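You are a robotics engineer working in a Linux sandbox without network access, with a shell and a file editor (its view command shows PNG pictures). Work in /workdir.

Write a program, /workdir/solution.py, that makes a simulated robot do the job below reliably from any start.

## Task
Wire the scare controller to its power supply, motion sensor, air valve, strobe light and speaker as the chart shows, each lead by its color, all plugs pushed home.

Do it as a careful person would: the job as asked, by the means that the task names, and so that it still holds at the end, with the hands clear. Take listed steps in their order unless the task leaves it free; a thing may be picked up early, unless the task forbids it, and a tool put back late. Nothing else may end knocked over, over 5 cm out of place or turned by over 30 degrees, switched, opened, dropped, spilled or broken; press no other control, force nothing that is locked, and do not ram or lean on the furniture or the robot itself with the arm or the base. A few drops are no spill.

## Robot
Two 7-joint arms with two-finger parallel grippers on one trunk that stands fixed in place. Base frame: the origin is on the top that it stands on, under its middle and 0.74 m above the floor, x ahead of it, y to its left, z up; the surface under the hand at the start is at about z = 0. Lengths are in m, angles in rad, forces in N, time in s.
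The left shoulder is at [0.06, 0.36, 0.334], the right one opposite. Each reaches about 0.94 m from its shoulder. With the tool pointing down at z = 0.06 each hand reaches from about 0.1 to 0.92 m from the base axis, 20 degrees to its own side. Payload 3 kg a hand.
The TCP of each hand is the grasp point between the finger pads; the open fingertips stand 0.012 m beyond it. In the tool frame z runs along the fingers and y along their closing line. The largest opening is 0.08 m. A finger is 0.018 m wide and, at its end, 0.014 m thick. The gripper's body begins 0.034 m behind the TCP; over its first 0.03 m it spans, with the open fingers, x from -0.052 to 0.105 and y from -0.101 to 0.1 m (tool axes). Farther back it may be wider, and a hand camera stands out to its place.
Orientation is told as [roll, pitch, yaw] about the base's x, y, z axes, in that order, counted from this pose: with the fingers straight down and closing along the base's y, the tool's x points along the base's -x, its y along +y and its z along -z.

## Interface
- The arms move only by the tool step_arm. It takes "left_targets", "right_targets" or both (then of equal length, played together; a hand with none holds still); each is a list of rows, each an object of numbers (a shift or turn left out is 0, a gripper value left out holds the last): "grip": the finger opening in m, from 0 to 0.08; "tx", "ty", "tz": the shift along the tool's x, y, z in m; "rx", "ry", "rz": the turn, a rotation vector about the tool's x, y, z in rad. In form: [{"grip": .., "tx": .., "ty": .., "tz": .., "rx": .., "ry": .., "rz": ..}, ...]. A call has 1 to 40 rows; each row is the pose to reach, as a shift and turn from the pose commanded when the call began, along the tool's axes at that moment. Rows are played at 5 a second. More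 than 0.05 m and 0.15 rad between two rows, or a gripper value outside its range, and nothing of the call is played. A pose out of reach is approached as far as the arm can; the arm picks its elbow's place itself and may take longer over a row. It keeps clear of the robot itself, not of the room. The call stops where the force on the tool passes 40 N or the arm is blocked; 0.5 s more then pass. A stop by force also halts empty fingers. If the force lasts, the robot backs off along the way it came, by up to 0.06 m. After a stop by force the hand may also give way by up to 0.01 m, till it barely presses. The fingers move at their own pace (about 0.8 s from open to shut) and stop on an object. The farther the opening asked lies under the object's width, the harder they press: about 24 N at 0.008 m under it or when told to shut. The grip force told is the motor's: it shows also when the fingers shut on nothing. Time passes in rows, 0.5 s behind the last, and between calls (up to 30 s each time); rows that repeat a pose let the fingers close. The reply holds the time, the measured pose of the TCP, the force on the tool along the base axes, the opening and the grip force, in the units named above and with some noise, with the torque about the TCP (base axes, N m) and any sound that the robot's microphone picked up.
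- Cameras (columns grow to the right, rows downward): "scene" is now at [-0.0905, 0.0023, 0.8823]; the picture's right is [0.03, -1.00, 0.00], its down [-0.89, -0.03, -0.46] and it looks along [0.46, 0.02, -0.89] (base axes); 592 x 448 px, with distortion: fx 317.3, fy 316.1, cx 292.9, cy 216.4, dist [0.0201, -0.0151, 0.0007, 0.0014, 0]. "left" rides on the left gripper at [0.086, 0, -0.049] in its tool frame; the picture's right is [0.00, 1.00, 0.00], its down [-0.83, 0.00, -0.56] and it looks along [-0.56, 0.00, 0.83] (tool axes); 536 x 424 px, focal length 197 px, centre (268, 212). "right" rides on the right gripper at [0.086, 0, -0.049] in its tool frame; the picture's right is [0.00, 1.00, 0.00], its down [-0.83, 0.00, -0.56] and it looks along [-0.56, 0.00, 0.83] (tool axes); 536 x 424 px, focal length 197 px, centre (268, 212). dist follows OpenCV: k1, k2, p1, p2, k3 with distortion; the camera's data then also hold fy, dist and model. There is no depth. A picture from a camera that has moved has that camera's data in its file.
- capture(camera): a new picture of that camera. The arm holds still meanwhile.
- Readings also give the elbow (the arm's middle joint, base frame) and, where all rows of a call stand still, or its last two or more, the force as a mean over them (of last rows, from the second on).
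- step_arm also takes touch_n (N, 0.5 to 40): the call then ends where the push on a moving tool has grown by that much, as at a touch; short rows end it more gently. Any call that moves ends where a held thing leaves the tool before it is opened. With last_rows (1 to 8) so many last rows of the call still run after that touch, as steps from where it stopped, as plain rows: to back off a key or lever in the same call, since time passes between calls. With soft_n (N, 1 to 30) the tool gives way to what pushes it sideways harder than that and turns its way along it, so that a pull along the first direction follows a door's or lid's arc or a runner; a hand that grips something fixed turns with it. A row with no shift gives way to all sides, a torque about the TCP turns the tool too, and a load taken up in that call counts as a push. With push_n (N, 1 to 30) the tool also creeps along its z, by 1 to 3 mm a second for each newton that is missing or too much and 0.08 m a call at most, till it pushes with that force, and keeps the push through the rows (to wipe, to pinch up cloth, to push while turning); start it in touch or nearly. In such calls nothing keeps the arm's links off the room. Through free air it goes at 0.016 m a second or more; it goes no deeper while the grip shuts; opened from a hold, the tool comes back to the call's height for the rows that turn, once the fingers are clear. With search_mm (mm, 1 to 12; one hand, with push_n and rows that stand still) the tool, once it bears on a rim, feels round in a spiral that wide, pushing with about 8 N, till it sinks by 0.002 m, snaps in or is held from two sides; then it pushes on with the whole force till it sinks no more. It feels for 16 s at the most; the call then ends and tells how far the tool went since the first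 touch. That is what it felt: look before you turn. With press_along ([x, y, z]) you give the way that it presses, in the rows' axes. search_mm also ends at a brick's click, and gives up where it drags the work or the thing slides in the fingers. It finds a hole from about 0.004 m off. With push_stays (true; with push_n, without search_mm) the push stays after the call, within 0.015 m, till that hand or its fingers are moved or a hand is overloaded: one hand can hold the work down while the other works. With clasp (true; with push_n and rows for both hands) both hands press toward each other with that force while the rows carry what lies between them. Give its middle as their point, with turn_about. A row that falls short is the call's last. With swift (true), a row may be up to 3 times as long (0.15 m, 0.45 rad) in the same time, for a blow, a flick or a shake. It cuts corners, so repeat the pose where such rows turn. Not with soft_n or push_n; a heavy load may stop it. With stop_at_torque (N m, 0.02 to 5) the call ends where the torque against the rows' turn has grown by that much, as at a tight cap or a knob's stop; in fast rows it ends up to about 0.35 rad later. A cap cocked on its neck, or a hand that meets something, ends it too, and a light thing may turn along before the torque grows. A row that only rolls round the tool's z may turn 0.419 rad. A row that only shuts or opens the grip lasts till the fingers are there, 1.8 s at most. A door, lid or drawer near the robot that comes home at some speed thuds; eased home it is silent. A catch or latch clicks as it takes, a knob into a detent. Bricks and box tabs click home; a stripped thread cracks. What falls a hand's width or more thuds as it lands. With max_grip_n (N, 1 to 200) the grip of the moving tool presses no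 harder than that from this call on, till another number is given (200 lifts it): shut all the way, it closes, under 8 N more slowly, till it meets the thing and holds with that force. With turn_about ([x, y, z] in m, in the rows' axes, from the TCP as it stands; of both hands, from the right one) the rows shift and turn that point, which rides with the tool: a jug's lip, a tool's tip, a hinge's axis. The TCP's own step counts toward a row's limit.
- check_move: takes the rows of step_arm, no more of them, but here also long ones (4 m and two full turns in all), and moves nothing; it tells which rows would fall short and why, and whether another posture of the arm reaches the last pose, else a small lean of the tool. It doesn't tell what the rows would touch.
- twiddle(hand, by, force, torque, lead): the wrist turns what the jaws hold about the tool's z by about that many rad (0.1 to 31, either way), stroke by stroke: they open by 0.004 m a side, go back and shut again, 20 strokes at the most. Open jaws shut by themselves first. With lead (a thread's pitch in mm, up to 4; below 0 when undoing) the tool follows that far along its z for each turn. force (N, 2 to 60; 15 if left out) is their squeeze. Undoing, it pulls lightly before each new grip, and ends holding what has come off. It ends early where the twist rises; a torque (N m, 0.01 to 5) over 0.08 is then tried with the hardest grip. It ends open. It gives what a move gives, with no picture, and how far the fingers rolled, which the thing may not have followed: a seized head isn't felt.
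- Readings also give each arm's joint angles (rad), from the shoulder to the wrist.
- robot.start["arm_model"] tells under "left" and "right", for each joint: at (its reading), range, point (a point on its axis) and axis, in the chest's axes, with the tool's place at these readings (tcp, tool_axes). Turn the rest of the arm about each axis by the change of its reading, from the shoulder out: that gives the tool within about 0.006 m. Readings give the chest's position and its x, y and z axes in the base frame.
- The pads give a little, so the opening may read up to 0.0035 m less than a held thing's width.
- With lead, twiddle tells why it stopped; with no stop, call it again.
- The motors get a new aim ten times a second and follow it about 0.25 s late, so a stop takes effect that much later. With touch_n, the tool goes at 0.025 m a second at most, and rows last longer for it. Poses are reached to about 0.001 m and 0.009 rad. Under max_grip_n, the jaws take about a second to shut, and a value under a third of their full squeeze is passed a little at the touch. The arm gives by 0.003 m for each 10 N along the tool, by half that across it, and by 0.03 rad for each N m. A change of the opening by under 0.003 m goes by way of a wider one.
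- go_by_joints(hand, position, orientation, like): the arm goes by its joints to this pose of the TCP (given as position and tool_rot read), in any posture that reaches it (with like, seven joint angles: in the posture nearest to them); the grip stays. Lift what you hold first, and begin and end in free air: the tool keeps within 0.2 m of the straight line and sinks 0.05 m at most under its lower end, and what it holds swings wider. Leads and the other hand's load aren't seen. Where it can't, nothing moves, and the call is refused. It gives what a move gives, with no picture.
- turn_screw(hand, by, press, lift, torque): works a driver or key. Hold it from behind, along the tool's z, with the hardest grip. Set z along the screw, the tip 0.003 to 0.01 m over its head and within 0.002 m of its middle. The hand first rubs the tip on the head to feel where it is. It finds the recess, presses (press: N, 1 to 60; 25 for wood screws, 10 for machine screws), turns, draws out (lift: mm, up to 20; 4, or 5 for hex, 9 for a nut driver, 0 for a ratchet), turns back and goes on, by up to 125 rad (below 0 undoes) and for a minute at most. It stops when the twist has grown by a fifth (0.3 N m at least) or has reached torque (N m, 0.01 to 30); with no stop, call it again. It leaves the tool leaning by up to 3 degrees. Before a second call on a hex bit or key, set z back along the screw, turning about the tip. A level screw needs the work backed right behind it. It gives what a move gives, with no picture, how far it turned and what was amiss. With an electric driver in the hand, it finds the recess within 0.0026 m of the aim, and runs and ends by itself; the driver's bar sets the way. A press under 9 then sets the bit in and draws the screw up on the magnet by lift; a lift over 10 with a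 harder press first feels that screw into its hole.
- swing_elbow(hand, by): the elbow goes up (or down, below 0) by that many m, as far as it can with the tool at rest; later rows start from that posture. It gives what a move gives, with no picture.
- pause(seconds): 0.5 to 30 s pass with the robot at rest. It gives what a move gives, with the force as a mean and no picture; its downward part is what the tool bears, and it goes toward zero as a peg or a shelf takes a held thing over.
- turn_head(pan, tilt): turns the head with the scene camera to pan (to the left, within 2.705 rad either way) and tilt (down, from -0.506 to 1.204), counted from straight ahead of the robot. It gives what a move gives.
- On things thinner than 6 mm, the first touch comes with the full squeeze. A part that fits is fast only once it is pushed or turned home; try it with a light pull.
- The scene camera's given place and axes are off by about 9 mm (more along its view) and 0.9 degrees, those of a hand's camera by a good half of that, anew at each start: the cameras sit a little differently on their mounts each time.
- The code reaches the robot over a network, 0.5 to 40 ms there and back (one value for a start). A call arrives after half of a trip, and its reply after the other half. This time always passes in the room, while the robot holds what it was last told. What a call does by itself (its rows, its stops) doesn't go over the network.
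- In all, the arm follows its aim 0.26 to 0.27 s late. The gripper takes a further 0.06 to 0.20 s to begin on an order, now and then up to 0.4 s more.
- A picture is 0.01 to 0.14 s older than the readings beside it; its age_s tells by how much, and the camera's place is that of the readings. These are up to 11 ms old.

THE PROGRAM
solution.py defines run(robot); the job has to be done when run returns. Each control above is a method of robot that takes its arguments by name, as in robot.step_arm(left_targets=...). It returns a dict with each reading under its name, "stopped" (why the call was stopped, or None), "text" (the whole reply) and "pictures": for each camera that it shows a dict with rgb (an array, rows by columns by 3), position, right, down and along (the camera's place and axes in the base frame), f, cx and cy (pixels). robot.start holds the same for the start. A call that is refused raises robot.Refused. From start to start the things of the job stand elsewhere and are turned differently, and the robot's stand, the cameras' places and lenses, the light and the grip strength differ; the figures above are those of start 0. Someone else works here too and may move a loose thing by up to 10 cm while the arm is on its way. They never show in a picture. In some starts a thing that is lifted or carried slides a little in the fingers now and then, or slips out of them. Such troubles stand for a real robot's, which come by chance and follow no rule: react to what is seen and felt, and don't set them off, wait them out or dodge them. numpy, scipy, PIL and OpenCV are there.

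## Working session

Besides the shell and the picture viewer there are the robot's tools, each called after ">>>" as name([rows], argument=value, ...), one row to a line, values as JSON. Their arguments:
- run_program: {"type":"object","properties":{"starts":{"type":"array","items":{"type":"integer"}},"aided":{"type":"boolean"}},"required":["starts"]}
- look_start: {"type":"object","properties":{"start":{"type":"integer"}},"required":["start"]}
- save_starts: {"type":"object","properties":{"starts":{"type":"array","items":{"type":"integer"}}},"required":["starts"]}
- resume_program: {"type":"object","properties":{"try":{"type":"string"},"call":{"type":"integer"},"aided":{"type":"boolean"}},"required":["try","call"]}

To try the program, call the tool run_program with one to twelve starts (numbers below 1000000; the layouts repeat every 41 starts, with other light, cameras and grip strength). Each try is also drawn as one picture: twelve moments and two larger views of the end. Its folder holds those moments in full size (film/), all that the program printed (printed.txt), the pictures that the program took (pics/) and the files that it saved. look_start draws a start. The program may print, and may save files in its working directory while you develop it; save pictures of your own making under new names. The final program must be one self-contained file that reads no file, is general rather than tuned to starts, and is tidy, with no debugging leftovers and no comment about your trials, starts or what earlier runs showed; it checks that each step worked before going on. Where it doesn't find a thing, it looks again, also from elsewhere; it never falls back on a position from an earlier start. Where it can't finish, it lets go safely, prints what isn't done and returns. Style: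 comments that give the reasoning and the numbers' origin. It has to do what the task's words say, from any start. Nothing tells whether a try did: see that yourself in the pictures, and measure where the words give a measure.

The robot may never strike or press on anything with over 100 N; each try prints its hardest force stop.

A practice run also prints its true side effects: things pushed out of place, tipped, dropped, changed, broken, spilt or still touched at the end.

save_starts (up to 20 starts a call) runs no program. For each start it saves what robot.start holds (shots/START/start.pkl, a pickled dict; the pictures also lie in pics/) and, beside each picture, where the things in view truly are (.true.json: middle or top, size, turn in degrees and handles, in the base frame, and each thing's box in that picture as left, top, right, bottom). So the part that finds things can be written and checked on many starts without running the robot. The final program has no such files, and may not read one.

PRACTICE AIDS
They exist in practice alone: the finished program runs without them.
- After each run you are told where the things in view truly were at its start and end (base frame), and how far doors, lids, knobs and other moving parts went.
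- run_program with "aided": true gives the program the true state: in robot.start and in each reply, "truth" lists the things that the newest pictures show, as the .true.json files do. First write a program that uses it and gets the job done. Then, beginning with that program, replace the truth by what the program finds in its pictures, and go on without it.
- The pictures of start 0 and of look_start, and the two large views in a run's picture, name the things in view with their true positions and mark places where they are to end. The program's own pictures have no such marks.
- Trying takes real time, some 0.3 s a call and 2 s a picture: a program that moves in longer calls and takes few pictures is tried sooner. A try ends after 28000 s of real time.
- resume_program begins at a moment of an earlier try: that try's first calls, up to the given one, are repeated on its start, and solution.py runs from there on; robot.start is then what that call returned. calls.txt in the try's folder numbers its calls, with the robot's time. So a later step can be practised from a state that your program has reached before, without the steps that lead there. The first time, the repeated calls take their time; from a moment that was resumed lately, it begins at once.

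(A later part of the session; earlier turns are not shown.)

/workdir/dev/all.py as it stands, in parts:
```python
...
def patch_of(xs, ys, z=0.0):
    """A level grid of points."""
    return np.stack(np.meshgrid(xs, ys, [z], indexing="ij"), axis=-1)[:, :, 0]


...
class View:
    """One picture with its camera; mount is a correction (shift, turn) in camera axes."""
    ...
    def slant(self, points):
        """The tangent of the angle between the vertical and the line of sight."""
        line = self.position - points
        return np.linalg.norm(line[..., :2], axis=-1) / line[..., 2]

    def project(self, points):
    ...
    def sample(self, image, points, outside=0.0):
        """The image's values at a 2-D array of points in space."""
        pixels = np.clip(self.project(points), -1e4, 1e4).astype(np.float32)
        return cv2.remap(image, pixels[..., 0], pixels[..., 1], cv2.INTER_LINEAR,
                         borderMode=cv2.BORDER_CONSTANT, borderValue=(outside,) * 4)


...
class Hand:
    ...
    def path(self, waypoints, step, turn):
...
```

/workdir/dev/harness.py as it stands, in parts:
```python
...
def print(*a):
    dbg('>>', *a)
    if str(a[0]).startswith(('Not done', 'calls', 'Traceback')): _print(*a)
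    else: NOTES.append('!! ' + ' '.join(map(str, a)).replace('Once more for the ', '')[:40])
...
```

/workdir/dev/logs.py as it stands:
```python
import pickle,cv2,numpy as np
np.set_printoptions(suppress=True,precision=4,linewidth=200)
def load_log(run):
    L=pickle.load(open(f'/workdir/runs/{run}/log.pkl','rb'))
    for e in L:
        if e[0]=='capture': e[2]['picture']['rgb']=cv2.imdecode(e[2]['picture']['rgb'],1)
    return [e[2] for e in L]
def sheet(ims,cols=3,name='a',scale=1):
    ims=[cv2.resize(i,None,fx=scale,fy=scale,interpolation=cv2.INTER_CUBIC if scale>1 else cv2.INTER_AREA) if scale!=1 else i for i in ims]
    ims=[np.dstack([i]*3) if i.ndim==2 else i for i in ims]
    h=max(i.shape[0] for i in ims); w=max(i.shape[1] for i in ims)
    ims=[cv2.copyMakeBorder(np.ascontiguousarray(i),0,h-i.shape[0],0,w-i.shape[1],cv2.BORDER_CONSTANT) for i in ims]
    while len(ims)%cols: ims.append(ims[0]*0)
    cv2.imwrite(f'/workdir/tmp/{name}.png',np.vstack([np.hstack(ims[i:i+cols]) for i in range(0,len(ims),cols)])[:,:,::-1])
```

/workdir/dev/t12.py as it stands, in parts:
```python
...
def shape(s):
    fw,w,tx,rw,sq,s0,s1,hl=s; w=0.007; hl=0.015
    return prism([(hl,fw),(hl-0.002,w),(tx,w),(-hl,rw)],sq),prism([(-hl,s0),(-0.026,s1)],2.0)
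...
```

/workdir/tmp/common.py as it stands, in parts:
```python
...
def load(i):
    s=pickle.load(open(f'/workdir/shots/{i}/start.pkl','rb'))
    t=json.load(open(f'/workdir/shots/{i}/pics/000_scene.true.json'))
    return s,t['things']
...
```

```bash
cd /workdir && cat dev/t55.py; cat dev/lib.py | head -80; ls runs/034_start240/pics | tail -30; awk '{print $4}' runs/034_start240/calls.txt | sort | uniq -c
```

```text
from lib import *
def top(R,idx,xr=(0.05,0.47),yr=(-0.58,0.48),res=0.0022):
    xs=np.arange(xr[1],xr[0],-res); ys=np.arange(yr[1],yr[0],-res); P=patch_of(xs,ys,0.004)
    acc=np.zeros(P.shape[:2]+(3,)); W=np.zeros(P.shape[:2])
    for i in idx:
        v=R.view(i); w=v.sample(1.0-v.blind.astype(np.float32),P)*(v.project(P)[...,1]<380)/(0.2+v.slant(P))**8
        acc+=v.sample(v.rgb.astype(np.float32),P)*w[...,None]; W+=w
    im=np.uint8(np.clip(acc/(W[...,None]+1e-9),0,255))
    return im
def surveys(name,lo=0,hi=1e9,n=9,**k):
    R=Run(name); S=R.surveys(); pairs=[(a,b) for a,b in zip(S,S[1:]) if b==a+1]
    ims=[]
    for a,b in pairs:
        t=R.L[b]['reading']['clock']
        if lo<=t<=hi:
            im=top(R,(a,b),**k); cv2.putText(im,'%d t=%d'%(b,t),(3,14),0,0.5,(255,255,255),1); ims.append(im)
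    return ims[:n]
if __name__=='__main__':
    a=sys.argv; sheet(surveys(a[1],float(a[2]),float(a[3]),int(a[4]) if len(a)>4 else 9),3)
# offline access to a logged run
from logs import *
import re,sys
dbg=note=lambda *a:None
truth_near=lambda p:''
exec(''.join(open(f'/workdir/dev/{f}').read() for f in ('p1_geom.py','p2_board.py','p3_leads.py','p4_bench.py','p5_hand.py','p6_plan.py','p7_job.py')))
WIRING={'black':(0,3),'yellow':(1,2),'green':(4,9),'blue':(5,8),'red':(6,7)}
COL={s:c for c,ss in WIRING.items() for s in ss}
class Run:
    def __init__(s,name):
        s.name=name; s.L=load_log(name); s.txt=open(f'/workdir/runs/{name}/log.txt').read().split('\n')
        sights=[]
        num=lambda t:np.array(t.split(),float)
        s.mount={}; cam='left'
        for l in s.txt:
            m=re.search(r'picture (\d+) (\w+)',l)
            if m: cam=m.group(2)
            if l.startswith('sockets'):
                g=re.findall(r'\[([^\]]*)\]',l); o=num(g[1]); s.mount[cam]=num(g[2])/1000
                s.board=Board(o[0],o[1],float(l.split(']')[2].split()[0]))
        class R:
            start=s.L[0]
            def capture(r,camera): return {'pictures':{camera:r.pic}}
        s.robot=R(); s.job=Job(s.robot); s.job.board=s.board; s.job.wiring=WIRING
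        for h in s.job.hands: h.mount=s.mount[h.name]
    def view(s,i):
        e=s.L[i]; s.job.reading=e['reading']; s.robot.pic=e['picture']; h=s.job.hands[e['camera']=='right']; s.job.hand=h
        return h.look()
    def plugs(s,i,c=None): return [t for t in s.L[i]['truth'] or [] if t['name'].endswith('plug') and (c is None or t['name'].startswith(c))]
    def gaps(s,i):
        out={}
        for t in s.plugs(i):
            c=t['name'].split()[0]
            for k in WIRING[c]:
                d=s.board.socket(k)-t['centre']
                if abs(d[1])<0.007 and abs(d[2])<0.007 and d[0]<0.03: out[k]=0.436+0.002*(c in('yellow','green'))-t['centre'][0]
        return out
    def surveys(s):
        return [i for i,e in enumerate(s.L) if i and 'picture' in e and e['picture']['along'][2]<-0.99 and e['picture']['position'][2]>0.28]
940_left.json
940_left.png
942_left.json
942_left.png
948_left.json
948_left.png
950_left.json
950_left.png
952_left.json
952_left.png
955_left.json
955_left.png
957_left.json
957_left.png
969_left.json
969_left.png
971_left.json
971_left.png
973_left.json
973_left.png
976_left.json
976_left.png
978_left.json
978_left.png
983_left.json
983_left.png
991_left.json
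991_left.png
999_left.json
999_left.png
    238 capture
     40 check_move
    128 go_by_joints
    768 step_arm
```

```bash
cd /workdir && cat dev/t79.py; echo ------; cat dev/t78.py; echo -----; cat dev/harness.py; cat dev/build.sh; cat build.sh 2>/dev/null
```

```text
from lib import *
import glob
names={int(f.split('/')[3][9:])%41:f.split('/')[3] for f in sorted(glob.glob('/workdir/runs/0[123][0-9]_*/log.txt')) if int(f.split('/')[3][:3])>=17 and 'sockets' in open(f).read() and 'ERR' in open(f).read()}
for k in sorted(names):
    R=Run(names[k]); S=R.surveys(); a,b=[(a,b) for a,b in zip(S,S[1:]) if b==a+1][0]
    P={(t['name'].split()[0],tuple(np.round(R.board.from_base(np.array(t['centre']))[:2],2))) for i in (a,b) for t in R.plugs(i)}
    print(k,[(c,float(-p[0]),float(p[1])) for c,p in sorted(P) if 0.11<-p[0]<0.18 and abs(p[1])<0.135])
------
from t75 import *
def two(r):
    name,s,last,filled,l=r[0]
    R,idx,bench=setup(name,last,filled); job=R.job
    plug=job.loose_ends(bench,COL[s])[0][0]
    P=Planner(job,bench,plug,s); st=P.best_step()
    im=top(R,idx,xr=(0.1,0.47),yr=(-0.36,0.36),res=0.0015)
    px=lambda p:(int((0.36-p[1])/0.0015),int((0.47-p[0])/0.0015))
    for p in P.course[::4]: cv2.circle(im,px(p),1,(255,0,255),-1)
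    if st and st.place is not None: cv2.arrowedLine(im,px(st.thing.centre),px(st.place),(0,255,255),1)
    cv2.putText(im,'%s %s %d %s'%(name,COL[s],s,st and (round(float(st.cost),1),st.grasp.kind)),(3,238),0,0.45,(255,255,255),1)
    cv2.putText(im,l[8:],(3,222),0,0.45,(255,255,255),1)
    return im
if __name__=='__main__':
    res=sorted(pickle.load(open('/workdir/tmp/pinned.pkl','rb')),key=lambda r:-r[1])[:12]
    with Pool(2) as p: sheet(p.map(two,res),3)
-----


# ---- development harness
import pickle as _pickle, time as _time, traceback as _tb
np.set_printoptions(suppress=True, precision=4, linewidth=220)
LOG = []
_out = open('log.txt', 'w'); _print = print
def dbg(*a): _print(*a, file=_out, flush=True)
def print(*a):
    dbg('>>', *a)
    if str(a[0]).startswith(('Not done', 'calls', 'Traceback')): _print(*a)
    else: NOTES.append('!! ' + ' '.join(map(str, a)).replace('Once more for the ', '')[:40])
class _Spy:
    def __init__(s, robot):
        s._r = robot; s.start = robot.start; s.Refused = robot.Refused; s.last = robot.start; s.n = 0; s.checks = 0; s.elbow = 0
        s.truth = robot.start.get('truth')
        LOG.append(('start', None, dict(robot.start)))
    def __getattr__(s, name):
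        f = getattr(s._r, name)
        def call(**kw):
            s.n += 1
            r = f(**kw)
            if name == 'check_move':
                s.checks += 1
                if 'fall short' in r['text'] and VERBOSE > 1: dbg('      check:', r['text'][:260].replace('\n', ' '))
                return r
            if name == 'capture':
                s.truth = r.get('truth')
                p = dict(r['pictures'][kw['camera']])
                LOG.append(('capture', s.n, dict(camera=kw['camera'], picture=p, truth=s.truth, reading={k: v for k, v in s.last.items() if k not in ('pictures', 'arm_model')})))
                if VERBOSE: dbg('    #%d picture %d %s' % (s.n, len(LOG) - 1, kw['camera']))
                return r
            s.last = r; s.elbow = min(s.elbow, r['right_elbow'][1])
            if r['right_elbow'][1] < -0.45: dbg('    ELBOW', r['right_elbow'], r['right_joint angles'])
            h = 'left' if 'left_targets' in kw or kw.get('hand') == 'left' else 'right'
            extra = [l for l in r['text'].split('\n') if not l.startswith(('left_', 'right_', 'chest', 'head', 'clock', 'left joint', 'right joint', 'stopped', 'hardest', 'stops so far'))]
            if VERBOSE: dbg('    #%d %s t=%.1f' % (s.n, h[0], r['clock']), r[h + '_position'], r[h + '_tool_rot'], 'F', r[h + '_ft_force'], 'w', r[h + '_gripper_width'], 'g', r[h + '_grasp_force'], {k: v for k, v in kw.items() if 'targets' not in k and name != 'go_by_joints' and k != 'press_along'} or '', (r['stopped'] or '')[:110], ' '.join(extra)[:230], ('J %s' % r[h + '_joint angles']) if name == 'go_by_joints' else '')
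            return r
        return call
VERBOSE = 1
_run = run
def run(robot):
    global SPY
    SPY = _Spy(robot); t = _time.time()
    try:
        _run(SPY)
    except Exception:
        print(_tb.format_exc())
    finally:
        _print('; '.join(NOTES)[-1100:])
        print('calls', SPY.n, 'checks', SPY.checks, 'real s', round(_time.time() - t), 'clock', SPY.last['clock'], 'elbow', SPY.elbow)
        for e in LOG:
            if e[0] == 'capture': e[2]['picture']['rgb'] = cv2.imencode('.png', e[2]['picture']['rgb'])[1]
        _pickle.dump(LOG, open('log.pkl', 'wb'))
NOTES = []
def note(*a):
    dbg('==', *a); NOTES.append(' '.join(map(str, a[2:-1] if a[0] == 'step' else a)))
def truth_near(plug):
    T = [t for t in (SPY.truth or []) if t['name'] == plug.colour + ' plug']
    if not T: return ''
    t = min(T, key=lambda t: np.linalg.norm(plug.centre - t['centre']))
    c = plug.place([0.002 * (plug.colour in ('yellow', 'green')), 0, 0])
    return 'ERR %s tilt %s/%.0f yaw %s' % (((c - t['centre']) @ plug.axes * 1000).round(1), t['tilt'], 90 - np.degrees(np.arcsin(plug.axes[2, 0])), t['yaw'])
LIMIT = 2400
def enough(job):
    return job.reading['clock'] > LIMIT or sum(n.startswith('!!') for n in NOTES[-14:]) >= 10
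cd /workdir/dev
cat p1_geom.py p2_board.py p3_leads.py p4_bench.py p5_hand.py p6_plan.py p7_job.py > all.py
if [ "$1" = final ]; then grep -v -E '^\s*(dbg|note)\(|# dbg\(' all.py > ../solution.py; else cat all.py harness.py > ../solution.py; fi
python3 -m py_compile ../solution.py
```

```bash
cd /workdir/dev && cat logs.py | head -60; cat ../runs/034_start240/pics/999_left.json; echo; sed -n 1,140p p1_geom.py
```

```text
import pickle,cv2,numpy as np
np.set_printoptions(suppress=True,precision=4,linewidth=200)
def load_log(run):
    L=pickle.load(open(f'/workdir/runs/{run}/log.pkl','rb'))
    for e in L:
        if e[0]=='capture': e[2]['picture']['rgb']=cv2.imdecode(e[2]['picture']['rgb'],1)
    return [e[2] for e in L]
def sheet(ims,cols=3,name='a',scale=1):
    ims=[cv2.resize(i,None,fx=scale,fy=scale,interpolation=cv2.INTER_CUBIC if scale>1 else cv2.INTER_AREA) if scale!=1 else i for i in ims]
    ims=[np.dstack([i]*3) if i.ndim==2 else i for i in ims]
    h=max(i.shape[0] for i in ims); w=max(i.shape[1] for i in ims)
    ims=[cv2.copyMakeBorder(np.ascontiguousarray(i),0,h-i.shape[0],0,w-i.shape[1],cv2.BORDER_CONSTANT) for i in ims]
    while len(ims)%cols: ims.append(ims[0]*0)
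    cv2.imwrite(f'/workdir/tmp/{name}.png',np.vstack([np.hstack(ims[i:i+cols]) for i in range(0,len(ims),cols)])[:,:,::-1])
{"position": [0.258, 0.1433, 0.1893], "right": [-0.0002, 1.0, -0.0023], "down": [0.995, 0.0004, 0.0994], "along": [0.0994, -0.0023, -0.995], "f": 197.1, "cx": 268.0, "cy": 212.0, "age_s": 0.035}
"""Wire the scare controller as its chart shows.

The hand cameras measure the board, read the chart and map the leads by colour.  Then, again
and again: look at the bench, choose one step and carry it out.  A step takes a plug to its
socket, or first lays it where it can be taken well.  Nothing is assumed to have stayed where it
was, so a failed step only leads to another look.  At the end every plug is pressed home.
"""
import collections
import dataclasses
import functools
import itertools

import cv2
import numpy as np
from scipy import ndimage, sparse
from scipy.optimize import least_squares, minimize
from scipy.sparse.csgraph import dijkstra
from scipy.spatial.distance import cdist
from scipy.spatial.transform import Rotation

# ---------------------------------------------------------------- the job's things
# Board frame: origin on the bench under the controller's middle socket, x into the
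# devices' front faces, y to the left, z up.  Sizes were measured in hand-camera
# pictures and by touch; where the board stands is found anew in every run.
SOCKET_Y = np.array([0.270, 0.170, 0.088, 0.044, 0.0, -0.044, -0.088, -0.170, -0.263, -0.370])
SOCKET_Z = 0.042
SOCKETS = np.stack([np.zeros(10), SOCKET_Y, np.full(10, SOCKET_Z)], axis=1)
CONTROLLER = ((0.0, 0.090), (-0.113, 0.113), (0.014, 0.078))
PLATE = ((-0.013, 0.110), (-0.416, 0.333), (0.0, 0.014))
DEVICES = ((0.0, 0.100), (-0.410, 0.320), (0.0, 0.078))
WALL_Y = -0.600
FIXTURES = [PLATE, DEVICES,
            ((0.010, 0.050), (0.150, 0.190), (0.0, 0.098)),          # the sensor's dome
            ((0.028, 0.070), (-0.192, -0.148), (0.0, 0.112)),        # the valve's fittings
            ((-0.228, 0.100), (0.381, 0.700), (0.0, 0.020)),         # the stand of other parts
            ((-0.228, 0.100), (0.395, 0.700), (0.0, 0.100)),         # and what is on it
            ((-0.600, 0.400), (-0.900, WALL_Y), (0.0, 2.0))]         # the wall on the right
SEATED_PLUG = ((-0.042, 0.0), (-0.0095, 0.0095), (-0.009, 0.009))    # about its socket
CABLE_LENGTH = {"yellow": 0.43, "red": 0.43, "green": 0.50, "blue": 0.43, "black": 0.43}

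HANDS = ("left", "right")
DOWN = np.diag([-1.0, 1.0, -1.0])        # the tool's axes at zero roll, pitch and yaw
CAMERA = np.array([0.086, 0.0, -0.049])  # in tool axes


def shoulder(side):
    return np.array([0.06, 0.36 * side, 0.334])


def turn_z(angle):
    c, s = np.cos(angle), np.sin(angle)
    return np.array([[c, -s, 0.0], [s, c, 0.0], [0.0, 0.0, 1.0]])


def make_pose(position, yaw=0.0, lean=0.0, roll=0.0):
    """A tool pose: it faces along yaw with its camera behind, the fingers lean forward,
    and the whole hand is then rolled about the level line that it faces along."""
    return np.array([*position, yaw, lean, roll], float)


def tool_axes(pose):
    return Rotation.from_euler("ZXY", [pose[3], pose[5], -pose[4]]).as_matrix() @ DOWN


def shifted(pose, shift):
    return pose + np.r_[shift, 0.0, 0.0, 0.0]


def at_height(pose, z):
    return shifted(pose, [0.0, 0.0, z - pose[2]])


def heading(angle):
    return np.stack([np.cos(angle), np.sin(angle), 0.0 * angle], axis=-1)


def wrap(angle):
    return (angle + np.pi) % (2 * np.pi) - np.pi


def box_corners(box):
    return np.array([[x, y, z] for x in box[0] for y in box[1] for z in box[2]])


def patch_of(xs, ys, z=0.0):
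    """A level grid of points."""
    return np.stack(np.meshgrid(xs, ys, [z], indexing="ij"), axis=-1)[:, :, 0]


class Board:
    """The place of the device board in the base frame."""

    def __init__(self, x, y, yaw):
        self.origin = np.array([x, y, 0.0])
        self.yaw = yaw
        self.axes = turn_z(yaw)

    def to_base(self, points):
        return np.asarray(points, float) @ self.axes.T + self.origin

    def from_base(self, points):
        return (np.asarray(points, float) - self.origin) @ self.axes

    def socket(self, index):
        return self.to_base(SOCKETS[index])

    def entry(self, index):
        """Where the cable leaves a plug that sits in this socket."""
        return self.to_base(SOCKETS[index] - [0.04, 0.0, 0.0])

    def depth(self, points):
        """How far the points lie in front of the devices."""
        return -self.from_base(points)[..., 0]


class View:
    """One picture with its camera; mount is a correction (shift, turn) in camera axes."""

    def __init__(self, picture, mount=np.zeros(6)):
        self.picture = picture
        self.rgb = picture["rgb"]
        axes = np.stack([picture[k] for k in ("right", "down", "along")], axis=1)
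        self.position = picture["position"] + axes @ mount[:3]
        self.axes = axes @ Rotation.from_rotvec(mount[3:]).as_matrix()
        self.focal = np.array([picture["f"], picture.get("fy", picture["f"])])
        self.centre = np.array([picture["cx"], picture["cy"]]) - 0.5
        self.dist = picture.get("dist")
        self.dark = np.zeros(self.rgb.shape[:2], np.uint8)   # where black can't be told
        self.blind = np.zeros_like(self.dark)                # where no loose lead can

    def shares(self):
        shares = colour_shares(self.rgb)
        shares["black"] *= 1 - self.dark
        return shares

    def mark(self, mask, corners):
        """Draw a convex thing into one of the masks."""
        pairs = np.array(list(itertools.combinations(corners, 2)))
        points = np.linspace(pairs[:, 0], pairs[:, 1], 30).reshape(-1, 3)
```

```bash
cd /workdir/dev && cat > fin.py <<'EOF'
# offline access to the pictures of a run of the final build (no log)
from lib import *
import json,glob,os
from PIL import Image
class Fin:
    def __init__(s,name):
        s.name=name; s.P={}
        for f in glob.glob(f'/workdir/runs/{name}/pics/*.json'):
            n,cam=os.path.basename(f)[:-5].split('_')
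            if cam=='scene': continue
            d=json.load(open(f)); d={k:np.array(v) if isinstance(v,list) else v for k,v in d.items()}
            d['file']=f[:-5]+'.png'; d['cam']=cam; s.P[int(n)]=d
        s.calls={int(l.split()[0]):(float(l.split()[1]),l.split()[3]) for l in open(f'/workdir/runs/{name}/calls.txt')}
    def rgb(s,n): return np.array(Image.open(s.P[n]['file']).convert('RGB'))
    def raw(s,n): return View(dict(s.P[n],rgb=s.rgb(n)))
    def surveys(s):
        S=[n for n in sorted(s.P) if s.P[n]['along'][2]<-0.99 and s.P[n]['position'][2]>0.28]
        return [(a,b) for a,b in zip(S,S[1:]) if b-a<=3]
    def top(s,idx,xr=(0.1,0.47),yr=(-0.42,0.42),res=0.002):
        xs=np.arange(xr[1],xr[0],-res); ys=np.arange(yr[1],yr[0],-res); P=patch_of(xs,ys,0.004)
        acc=np.zeros(P.shape[:2]+(3,)); W=np.zeros(P.shape[:2])
        for i in idx:
            v=s.raw(i); w=v.sample(np.ones(v.rgb.shape[:2],np.float32),P)*(v.project(P)[...,1]<380)/(0.2+v.slant(P))**8
            acc+=v.sample(v.rgb.astype(np.float32),P)*w[...,None]; W+=w
        im=np.uint8(np.clip(acc/(W[...,None]+1e-9),0,255))
        cv2.putText(im,'%d t=%d'%(idx[-1],s.calls[idx[-1]][0]),(3,14),0,0.5,(255,255,255),1)
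        return im
if __name__=='__main__':
    F=Fin(sys.argv[1]); S=F.surveys(); print(len(S),[b for a,b in S])
    lo,hi=int(sys.argv[2]),int(sys.argv[3])
    sheet([F.top(p) for p in S[lo:hi]],3)
EOF
python3 fin.py 034_start240 0 18
```

```text
45 [122, 149, 162, 219, 247, 285, 312, 334, 380, 396, 419, 448, 471, 497, 525, 559, 587, 610, 625, 647, 667, 759, 793, 812, 831, 867, 901, 932, 950, 971, 1013, 1025, 1049, 1077, 1091, 1094, 1097, 1107, 1110, 1113, 1139, 1142, 1170, 1173, 1242]
```

View /workdir/tmp/a.png

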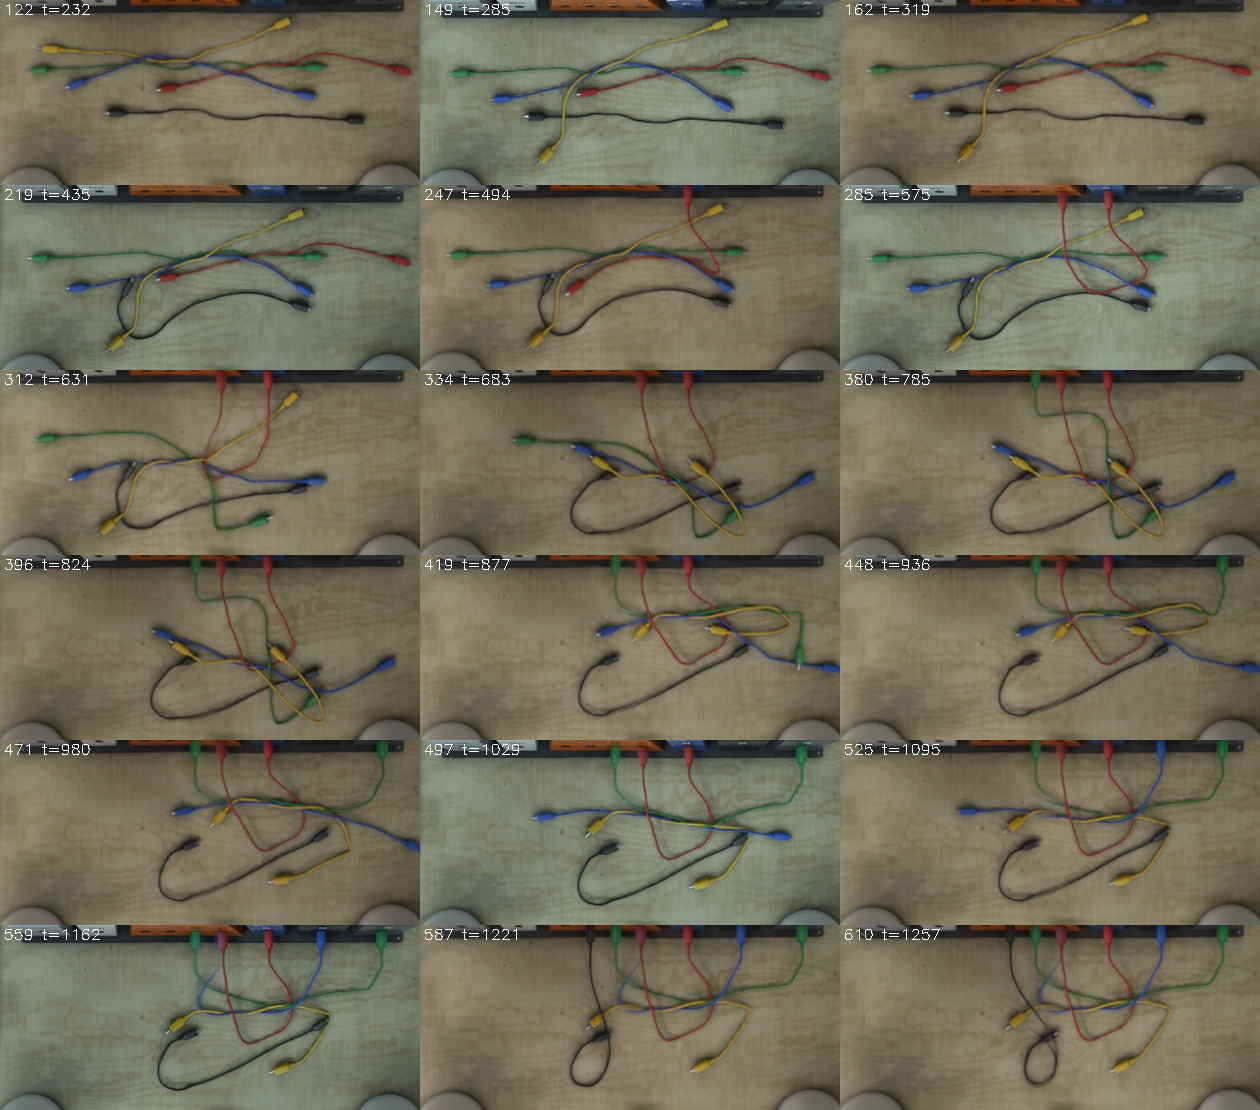

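```bash
cd /workdir/dev && cat > t80.py <<'EOF'
from fin import *
F=Fin('034_start240'); S=F.surveys()
sheet([F.top(p,xr=(0.12,0.46),yr=(-0.16,0.30),res=0.0015) for p in S[18:38]],4)
EOF
python3 t80.py; cat p4_bench.py
```

```text
# ---------------------------------------------------------------- the bench from above
CELL = 0.002
GRID = patch_of(np.arange(-0.42, -0.012, CELL), np.arange(WALL_Y, 0.46, CELL), 0.006)
LYING = (0.004, 0.004, 0.001, 0.0, 0.03, 0.3)    # spread of a lying plug about a first guess


def lengths_along(line):
    return np.r_[0.0, np.cumsum(np.linalg.norm(np.diff(line, axis=0), axis=1))]


def shows_seated(views, board, socket, colour):
    """Whether a plug's rear end shows in front of this socket.  The rest of it is seen against
    the device, whose glossy face takes on any colour."""
    rear = patch_of(np.linspace(-0.037, -0.028, 4), np.linspace(-0.003, 0.003, 4), 0.001)
    view = min(views, key=lambda view: view.slant(board.socket(socket)))
    return view.sample(view.shares[colour], board.to_base(SOCKETS[socket] + rear)).mean() > 0.52


class Bench:
    """What the overhead views show: a map for each colour, and the loose plugs."""

    def __init__(self, views, board):
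        self.views, self.board = views, board
        points = board.to_base(GRID)
        # Each cell is taken from the view that looks at it most steeply: the leads that are
        # plugged in arch through the air, and from aside they seem to lie elsewhere.
        slants = [view.slant(points)
                  + 9 * (view.sample(1.0 - np.float32(view.dark | view.blind), points) < 1)
                  for view in views]
        self.choice = np.argmin(slants, axis=0)
        self.seen = np.min(slants, axis=0) < 9
        self.seen &= ~((GRID[..., 1] > 0.372) & (GRID[..., 0] > -0.235))     # the stand
        self.seen &= np.linalg.norm(points[..., :2], axis=2) > 0.09          # the mast
        for side in (1, -1):
            self.seen &= np.linalg.norm(points[..., :2] - shoulder(side)[:2], axis=2) > 0.085
        self.maps = {colour: self.seen * np.choose(self.choice, [
            view.sample(view.shares[colour], points) for view in views]) for colour in HUES}
        self.plugs = {colour: self.find_plugs(colour) for colour in HUES}

    def cell(self, points):
        index = np.round((self.board.from_base(points) - GRID[0, 0]) / CELL).astype(int)
        return tuple(np.clip(index[..., k], 0, GRID.shape[k] - 1) for k in (0, 1))

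    def view_of(self, point):
        return self.views[self.choice[self.cell(point)]]

    def find_plugs(self, colour):
        """The two best plug-shaped patches of this colour."""
        own = self.maps[colour].astype(np.float32)
        others = np.max([m for c, m in self.maps.items() if c != colour], axis=0)
        filled = np.maximum(own, 0.5 * others).astype(np.float32)    # a lead may lie over it
        x, y = np.mgrid[-9:10, -9:10] * CELL
        angles = np.arange(0, np.pi, np.pi / 12)
        scores = []
        for angle in angles:
            along, across = (x * np.cos(a) + y * np.sin(a) for a in (angle, angle + np.pi / 2))
            body = np.float32((abs(along) < 0.0125) & (abs(across) < 0.0055))
            scores.append(np.minimum(cv2.filter2D(filled, -1, body / body.sum()),
                                     cv2.filter2D(own, -1, 1.3 * body / body.sum())))
        score = np.max(scores, axis=0)
        plugs = []
        for _ in range(7):
            at = np.unravel_index(score.argmax(), score.shape)
            if score[at] < 0.6:
                break
            centre = self.board.to_base([*GRID[at][:2], PLUG_HALF_WIDTH])
            yaw = self.board.yaw + angles[np.argmax([s[at] for s in scores])]
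            # The sleeve and the cable behind it tell the plug's rear from its front.
            both = [fit_plug([self.view_of(centre)], Plug(colour, centre, turn_z(way)), LYING)
                    for way in (yaw, yaw + np.pi)]
            plug = max(both, key=lambda p: p.match + 0.4 * self.tail(p))
            if plug.match > 0.6 and plug.covered < 0.45:     # else it is another plug's shadow
                plugs.append(plug)
            for spot in (centre, *plug.place([[0.008, 0, 0], [-0.008, 0, 0], [-0.022, 0, 0]])):
                distance = np.linalg.norm((GRID - self.board.from_base(spot))[..., :2], axis=2)
                score[distance < 0.011] = 0
        plugs.sort(key=lambda p: 0.5 * p.covered - p.match)
        return [plug for i, plug in enumerate(plugs) if all(
            np.linalg.norm(plug.centre - better.centre) > 0.013 for better in plugs[:i])][:2]

    def tail(self, plug):
        """How much of its cable (0 to 1) shows behind the plug, beyond the length of a pin."""
        ways = heading(np.linspace(-0.8, 0.8, 25))
        fan = [[-0.022, 0.0, 0.0] - radius * ways for radius in np.arange(0.008, 0.036, 0.002)]
        return self.cables(plug.place(fan), [plug.colour]).max(axis=1).mean()

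    def cables(self, points, colours):
        """How much (0 to 1) of a lead with one of these colours lies at each of the points."""
        at = self.cell(points)
        shares = [self.maps[colour][at] for colour in colours]
        return ramp(np.max(shares + [np.zeros(at[0].shape)], axis=0), 0.1, 0.4)

    def crossings(self, plug, course, colours):
        """How far behind the plug's middle leads of these colours pass over it or its cable."""
        line = np.vstack([plug.place([[0.023, 0.0, 0.0], [-0.023, 0.0, 0.0]]), course[2:]])
        behind = np.arange(-0.023, 0.048, 0.001)
        line = np.stack([np.interp(behind + 0.023, lengths_along(line), v) for v in line.T], axis=1)
        aside = np.cross(np.gradient(line, axis=0) / 0.001, [0.0, 0.0, 1.0])
        strip = line[:, None] + aside[:, None] * np.c_[[-0.005, -0.0015, 0.0, 0.0015, 0.005]]
        view = self.view_of(plug.centre)
        hidden = view.sample(view.shares[plug.colour], strip)[:, 1:4].max(axis=1) < 0.4
        over = np.zeros(len(line), bool)
        for colour in colours:
            other = view.sample(view.shares[colour], strip) > 0.4
            nearby = ndimage.maximum_filter1d(other, 21, axis=0)     # it goes on at both sides
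            over |= hidden & other[:, 2] & nearby[:, 0] & nearby[:, 4]
        return behind[over]

    def course(self, first, second):
        """The line of a loose lead, from the front of one plug to that of the other."""
        ends = [plug.place(np.c_[np.arange(0.014, -0.024, -CELL)] * [1, 0, 0])
                for plug in (first, second)]
        return np.vstack([ends[0], self.trace(first.colour, ends[0][-1], ends[1][-1]),
                          ends[1][::-1]])

    def lies_over(self, upper, lower):
        """Whether the first of two leads, given by their courses, passes over the second.
        Where they cross, the upper one keeps its colour and the other shows a gap."""
        apart = cdist(upper[:, :2], lower[:, :2])

        def gap(course, aloof, spot):
            view, away = self.view_of(spot[0]), cdist(course[:, :2], spot[:, :2]).min(axis=1)
            aside = np.cross(np.gradient(course, axis=0) / CELL, [0.0, 0.0, 1.0])
            strip = course[:, None] + aside[:, None] * np.c_[np.linspace(-0.002, 0.002, 5)]
            tones = np.log(view.sample(view.rgb.astype(np.float32), strip) + 10)
            tones -= 0.5 * tones.mean(axis=2, keepdims=True)         # hue counts more than shade
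            own = np.median(tones[np.argsort(away + (aloof < 0.005))[:30], 2], axis=0)
            return np.linalg.norm(tones[away < 0.003] - own, axis=2).min(axis=1).max()

        for run, in ndimage.find_objects(ndimage.label(apart.min(axis=1) < 0.002)[0]):
            # With a gap of over 0.45 in both, a third lead lies on top.
            if gap(upper, apart.min(axis=1), upper[run]) < min(
                    gap(lower, apart.min(axis=0), upper[run]) - 0.08, 0.45):
                return True
        return False

    def trace(self, colour, start, end=None):
        """The cable's course from start to end; without an end, as far as it shows."""
        own = self.maps[colour]
        others = np.max([m for c, m in self.maps.items() if c != colour], axis=0)
        # The cheapest way follows the colour, ducks under other leads and avoids bare bench.
        cost = np.minimum(1 + 24 * ramp(own, 0.3, 0.05), 5 + 20 * ramp(others, 0.3, 0.05))
        cost[~self.seen] = 8
        index = np.arange(cost.size).reshape(cost.shape)
        pairs = [(index[:-1], index[1:], 1.0), (index[:, :-1], index[:, 1:], 1.0),
                 (index[:-1, :-1], index[1:, 1:], 1.41), (index[:-1, 1:], index[1:, :-1], 1.41)]
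        first, second = (np.concatenate([pair[k].ravel() for pair in pairs]) for k in (0, 1))
        length = np.concatenate([np.full(pair[0].size, pair[2]) for pair in pairs])
        graph = sparse.csr_matrix((length * (cost.flat[first] + cost.flat[second]) / 2,
                                   (first, second)), shape=(cost.size, cost.size))
        effort, before = dijkstra(graph, False, index[self.cell(start)], return_predecessors=True)
        if end is None:
            # The way on which most of the cable shows, for the least effort besides.
            tree = sparse.csr_matrix((0.01 + (own.flat[before >= 0] > 0.2), (
                before[before >= 0], np.flatnonzero(before >= 0))), shape=graph.shape)
            node = np.argmax(dijkstra(tree, True, index[self.cell(start)]) - 0.06 * effort)
        else:
            node = index[self.cell(end)]
        course = []
        while node >= 0:
            course.append(GRID.reshape(-1, 3)[node])
            node = before[node]
        return self.board.to_base(ndimage.uniform_filter1d(course[::-1], 5, axis=0, mode="nearest"))

    def follow(self, plug):
        """The cable's course from this plug on, as far as it shows.  Unlike the cheapest way,
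        this goes straight on where the cable crosses itself, and so round any loop."""
        kink, bend, length = np.meshgrid(np.linspace(-0.3, 0.3, 7), np.linspace(-60, 60, 25),
                                         CELL * np.arange(1, 19), indexing="ij")
        turns = (kink + bend * length).reshape(-1, length.shape[2])
        stiffness = (0.2 * abs(kink) + 0.002 * abs(bend))[..., 0].ravel()
        others = [colour for colour in HUES if colour != plug.colour]
        course, yaw = [plug.place([-0.025, 0.0, 0.0])], plug.yaw + np.pi
        while len(course) * CELL < CABLE_LENGTH[plug.colour]:
            arcs = course[-1] + CELL * np.cumsum(heading(yaw + turns), axis=1)
            own = self.maps[plug.colour][self.cell(arcs)]
            score = np.maximum(ramp(own, 0.05, 0.6), 0.4 * self.cables(arcs, others)).mean(axis=1)
            best = np.argmax(score - stiffness)
            if score[best] < 0.3 or own[best].max() < 0.2:
                break
            course += list(arcs[best, :3])
            yaw += turns[best, 3]
        return np.array(course)
```

View /workdir/tmp/a.png

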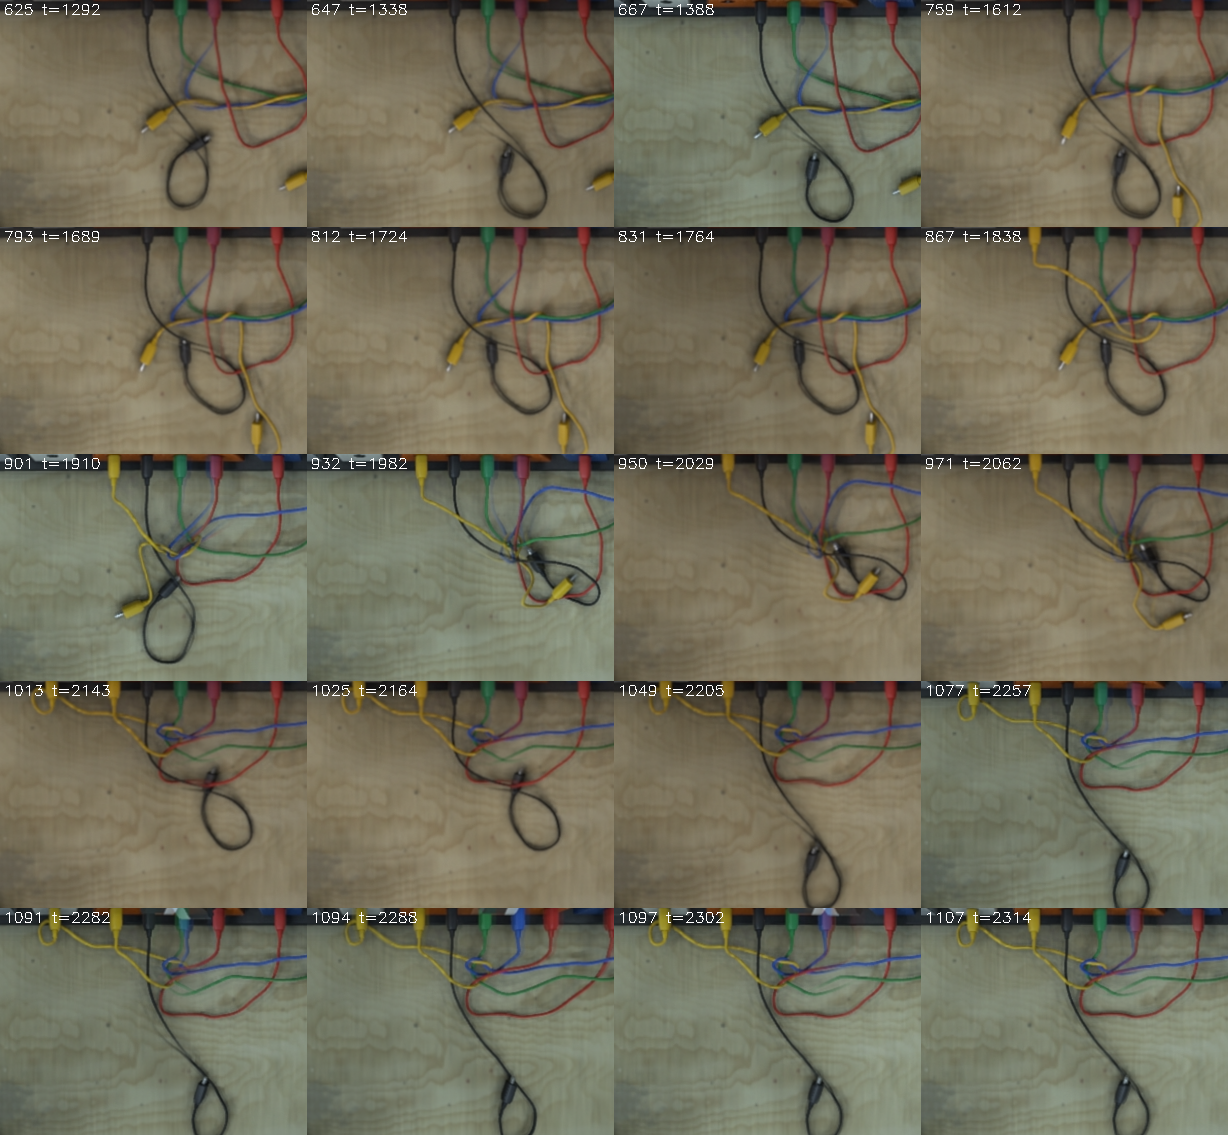

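```bash
cd /workdir/dev && cat p5_hand.py
```

```text
# ---------------------------------------------------------------- moving
LEAN = 0.26          # lifts the hand's front over the devices, and keeps its camera off the bench
CARRY_Z = 0.105      # the hand and a held plug pass over the devices
HIGH_Z = 0.22        # a move by joints may sink 0.05 m and tilt; the devices are 0.112 m high
SNAG_N = 4.0         # a lead weighs next to nothing, and 7.5 N pull a plug out of its socket


class Trouble(Exception):
    """A step did not work out; the bench is looked at anew."""


class Hand:
    """One arm.  Every move is reckoned from the measured pose, so errors don't add up."""

    def __init__(self, job, name, side):
        self.job, self.robot, self.name, self.side = job, job.robot, name, side
        self.mount = np.zeros(6)
        self.yaw = 0.0                   # counted on through half turns, like the wrist joint
        self.elbow_room = False

    def read(self, what):
        return np.array(self.job.reading[f"{self.name}_{what}"], float)

    @property
    def pose(self):
        yaw, roll, pitch = Rotation.from_euler("xyz", self.read("tool_rot")).as_euler("ZXY")
        return make_pose(self.read("position"), self.yaw + wrap(yaw - self.yaw), -pitch, roll)

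    @property
    def width(self):
        return float(self.read("gripper_width"))

    @property
    def holding(self):
        return self.width > 0.001 and self.read("grasp_force") > 3.0

    @property
    def elbow_out(self):
        return self.side * (self.read("elbow") - shoulder(self.side))[1]

    @staticmethod
    def wrist(pose):
        return pose[:3] - 0.207 * tool_axes(pose)[:, 2]

    def span(self, pose):
        """From the shoulder to the last but one joint, which lies 0.088 m aside of the wrist."""
        x, y, z = (self.wrist(pose) - shoulder(self.side)) @ tool_axes(pose)
        return np.hypot(np.hypot(x, y) - 0.088, z)

    def roll(self, pose):
        """About how far the last joint is turned in."""
        arm = self.wrist(pose) - shoulder(self.side)
        return self.side * (np.arctan2(arm[1], arm[0]) - pose[3])

    def crowding(self, pose):
        """The shift that gives the wrist enough room beside the other arm's shoulder."""
        away = (self.wrist(pose) - shoulder(-self.side)) * [1, 1, 0]
        return away * max(0.19 / np.linalg.norm(away) - 1, 0.0)

    def reaches(self, pose, margin=0.0):
        """A quick judgement from the arm's model: the elbow's range gives spans of 0.213 to
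        0.719 m, and the last joint rolls from -2.08 to 3.65 rad.  Under 0.25 m or -1.9 rad, and
        sooner if the hand leans far, the arm helps itself by swinging its elbow out."""
        span, roll = self.span(pose), self.roll(pose)
        least_span, least_roll = 0.25 + 0.5 * max(pose[4] - LEAN, 0.0), -1.9
        if self.elbow_room:
            least_span, least_roll = 0.235, max(-2.4, -1.7 - 15 * (span - 0.235))
        return least_span + margin < span < 0.715 - margin and least_roll < roll < 3.4

    def strain(self, pose):
        """A cost for poses that fold the arm or its wrist tightly, or crowd the other arm."""
        return (0.5 * (self.span(pose) < 0.3) + 0.5 * (self.roll(pose) < -1.9)
                + 20 * np.linalg.norm(self.crowding(pose)))

    def rows(self, poses, grip=None):
        start = self.pose
        axes = tool_axes(start)
        rows = []
        for pose in poses:
            shift = axes.T @ (pose[:3] - start[:3])
            turn = Rotation.from_matrix(axes.T @ tool_axes(pose)).as_rotvec()
            row = dict(zip(("tx", "ty", "tz", "rx", "ry", "rz"), map(float, np.r_[shift, turn])))
            if grip is not None:
                row["grip"] = float(grip)
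            rows.append(row)
        return {self.name + "_targets": rows}

    def eased(self, pose):
        """On its way high over the bench, the hand leans back where the arm would fold tightly."""
        tight = 0.0 if self.elbow_room else max(0.262 - self.span(pose), 0.0)
        return pose - [0, 0, 0, 0, min(6.0 * tight, 0.3) * ramp(pose[2], 0.06, 0.085), 0]

    def path(self, waypoints, step, turn):
        def between(stations, slack):
            poses = [self.pose]
            for pose in stations:
                shift, spin = np.linalg.norm((pose - poses[-1]).reshape(2, 3), axis=1)
                count = np.ceil(max(shift / step, spin / turn, 1) / slack)
                poses += list(np.linspace(poses[-1], pose, int(count) + 1)[1:])
            return poses[1:]

        return between(map(self.eased, between(waypoints, 1.0)), 1.07)

    def can_follow(self, *waypoints):
        try:
            reply = self.robot.check_move(**self.rows(self.path(waypoints, 0.25, 1.0)))
        except self.robot.Refused:
            return False
        return "fall short" not in reply["text"]

    def play(self, poses, grip=None, **options):
        """One call; tells whether it ran to its end."""
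        reply = self.job.reading = self.robot.step_arm(**self.rows(poses, grip), **options)
        self.yaw = poses[-1][3]
        self.yaw = self.pose[3]
        return not reply["stopped"] and "out of reach" not in reply["text"]

    def try_move(self, *waypoints, grip=None, step=0.04, hold=0, **options):
        poses = self.path(waypoints, step, 0.125)
        poses += [poses[-1]] * hold
        while poses:
            changes = np.diff([self.pose, *poses], axis=0).reshape(-1, 2, 3)
            moved, turned = np.cumsum(np.linalg.norm(changes, axis=2), axis=0).T
            # A call has 40 rows at most, and its rotation vectors must stay under half a turn.
            count = min(40, np.searchsorted(turned, 2.7))
            if not self.elbow_room:
                # The elbow may stray as far as the wrist goes.  Beside the wall it is looked
                # after every little while, and set upright again.
                if self.elbow_out > 0.05 and self.pose[2] > 0.075:
                    note("swing", round(self.elbow_out, 2))
                    self.job.reading = self.robot.swing_elbow(hand=self.name, by=0.1)
                room = max(0.12 - self.elbow_out, 0.06)
                count = min(count, max(np.searchsorted(moved + 0.2 * turned, room), 2))
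            if not self.play(poses[:count], grip, **options):
                return False
            poses = poses[count:]
        return True

    def move(self, *waypoints, **options):
        if not self.try_move(*waypoints, **options):
            raise Trouble(self.job.reading["stopped"] or "a pose is out of reach")

    def rise(self):
        """Lift the hand well clear of the bench; tells whether it is up.  A loop of cable may
        cling to the fingers: then they follow its pull a little, so that it drops off."""
        for limit in SNAG_N * np.array([1, 1, 1, 2, 4, 7]):
            if self.pose[2] >= HIGH_Z - 0.01:
                break
            self.try_move(shifted(self.pose, [0.0, 0.0, 0.02]),
                          at_height(shifted(self.pose, self.crowding(self.pose)), HIGH_Z),
                          touch_n=float(limit))
            if not (self.job.reading["stopped"] and self.job.board):
                break
            pull = self.read("ft_force") * [1, 1, 0]
            note("hooked", self.pose[:3].round(2), pull)
            slack = shifted(self.pose, 0.04 * pull / (np.linalg.norm(pull) + 1.0))
            if Obstacles(self.job.board, self.job.filled).gap(slack, self.width) > 0.003:
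                self.try_move(slack, hold=3, touch_n=2 * SNAG_N)
        return self.pose[2] >= HIGH_Z - 0.01

    def travel(self, pose):
        """Go to a pose high over the bench and arrive with the elbow upright.  Left to
        itself, the elbow wanders from move to move, and in time it would meet the wall."""
        if not self.rise():
            note("cannot rise")
            self.try_move(at_height(pose, self.pose[2] + 0.15))
        inward = -self.roll(make_pose(pose[:3]))
        turn = Rotation.from_matrix(tool_axes(pose) @ DOWN).as_euler("xyz")
        try:
            self.job.reading = self.robot.go_by_joints(
                hand=self.name, position=pose[:3].tolist(), orientation=turn.tolist(),
                like=[inward, 0.3, 0.0, 1.9, 0.0, 1.2, inward])
            self.yaw = pose[3]
        except self.robot.Refused:
            note("go_by_joints refused")
            self.move(pose)
        if self.job.reading["stopped"]:
            raise Trouble(self.job.reading["stopped"])

    def lower(self, pose, touch_n=4.0):
        """Go down the last bit gently; gives how far above the pose the hand has ended."""
        creep = [shifted(pose, [0.0, 0.0, 0.001 * mm]) for mm in range(4, -1, -1)]
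        self.try_move(*creep, step=0.0025, touch_n=touch_n)
        return self.pose[2] - pose[2]

    def press(self, direction, force, **options):
        along = direction @ tool_axes(self.pose)
        self.play([self.pose] * 5, push_n=force, press_along=along.tolist(), **options)

    def grip(self, opening):
        if not self.play([self.pose], opening):              # a stop halts the fingers too
            self.play([self.pose], opening)

    def withdraw(self, opening):
        """Leave a plug in its socket.  A press leaves the arm's aim some 7 mm ahead of the
        hand, and the next move makes up for that: so this one must lead away from the device."""
        self.grip(opening)
        back = shifted(self.pose, -0.009 * heading(self.job.board.yaw))
        self.move(shifted(back, [0.0, 0.0, 0.003]), at_height(back, CARRY_Z + 0.01), step=0.025)

    def look(self):
        view = View(self.robot.capture(camera=self.name)["pictures"][self.name], self.mount)
        pose, inner = self.pose, self.width / 2
        for side in (1, -1):             # the pads are dark, and they mirror any plug's colour
            finger = ((-0.0095, 0.0095), (side * (inner - 0.001), side * (inner + 0.015)),
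                      (-0.034, 0.0125))
            view.mark(view.blind, pose[:3] + box_corners(finger) @ tool_axes(pose).T)
        view.dark |= view.blind
        board = self.job.board
        for box in (PLATE, DEVICES):
            view.mark(view.dark, board.to_base(box_corners(box)))
        for socket in self.job.filled:
            view.mark(view.blind, board.to_base(SOCKETS[socket] + box_corners(SEATED_PLUG)))
        return view
```

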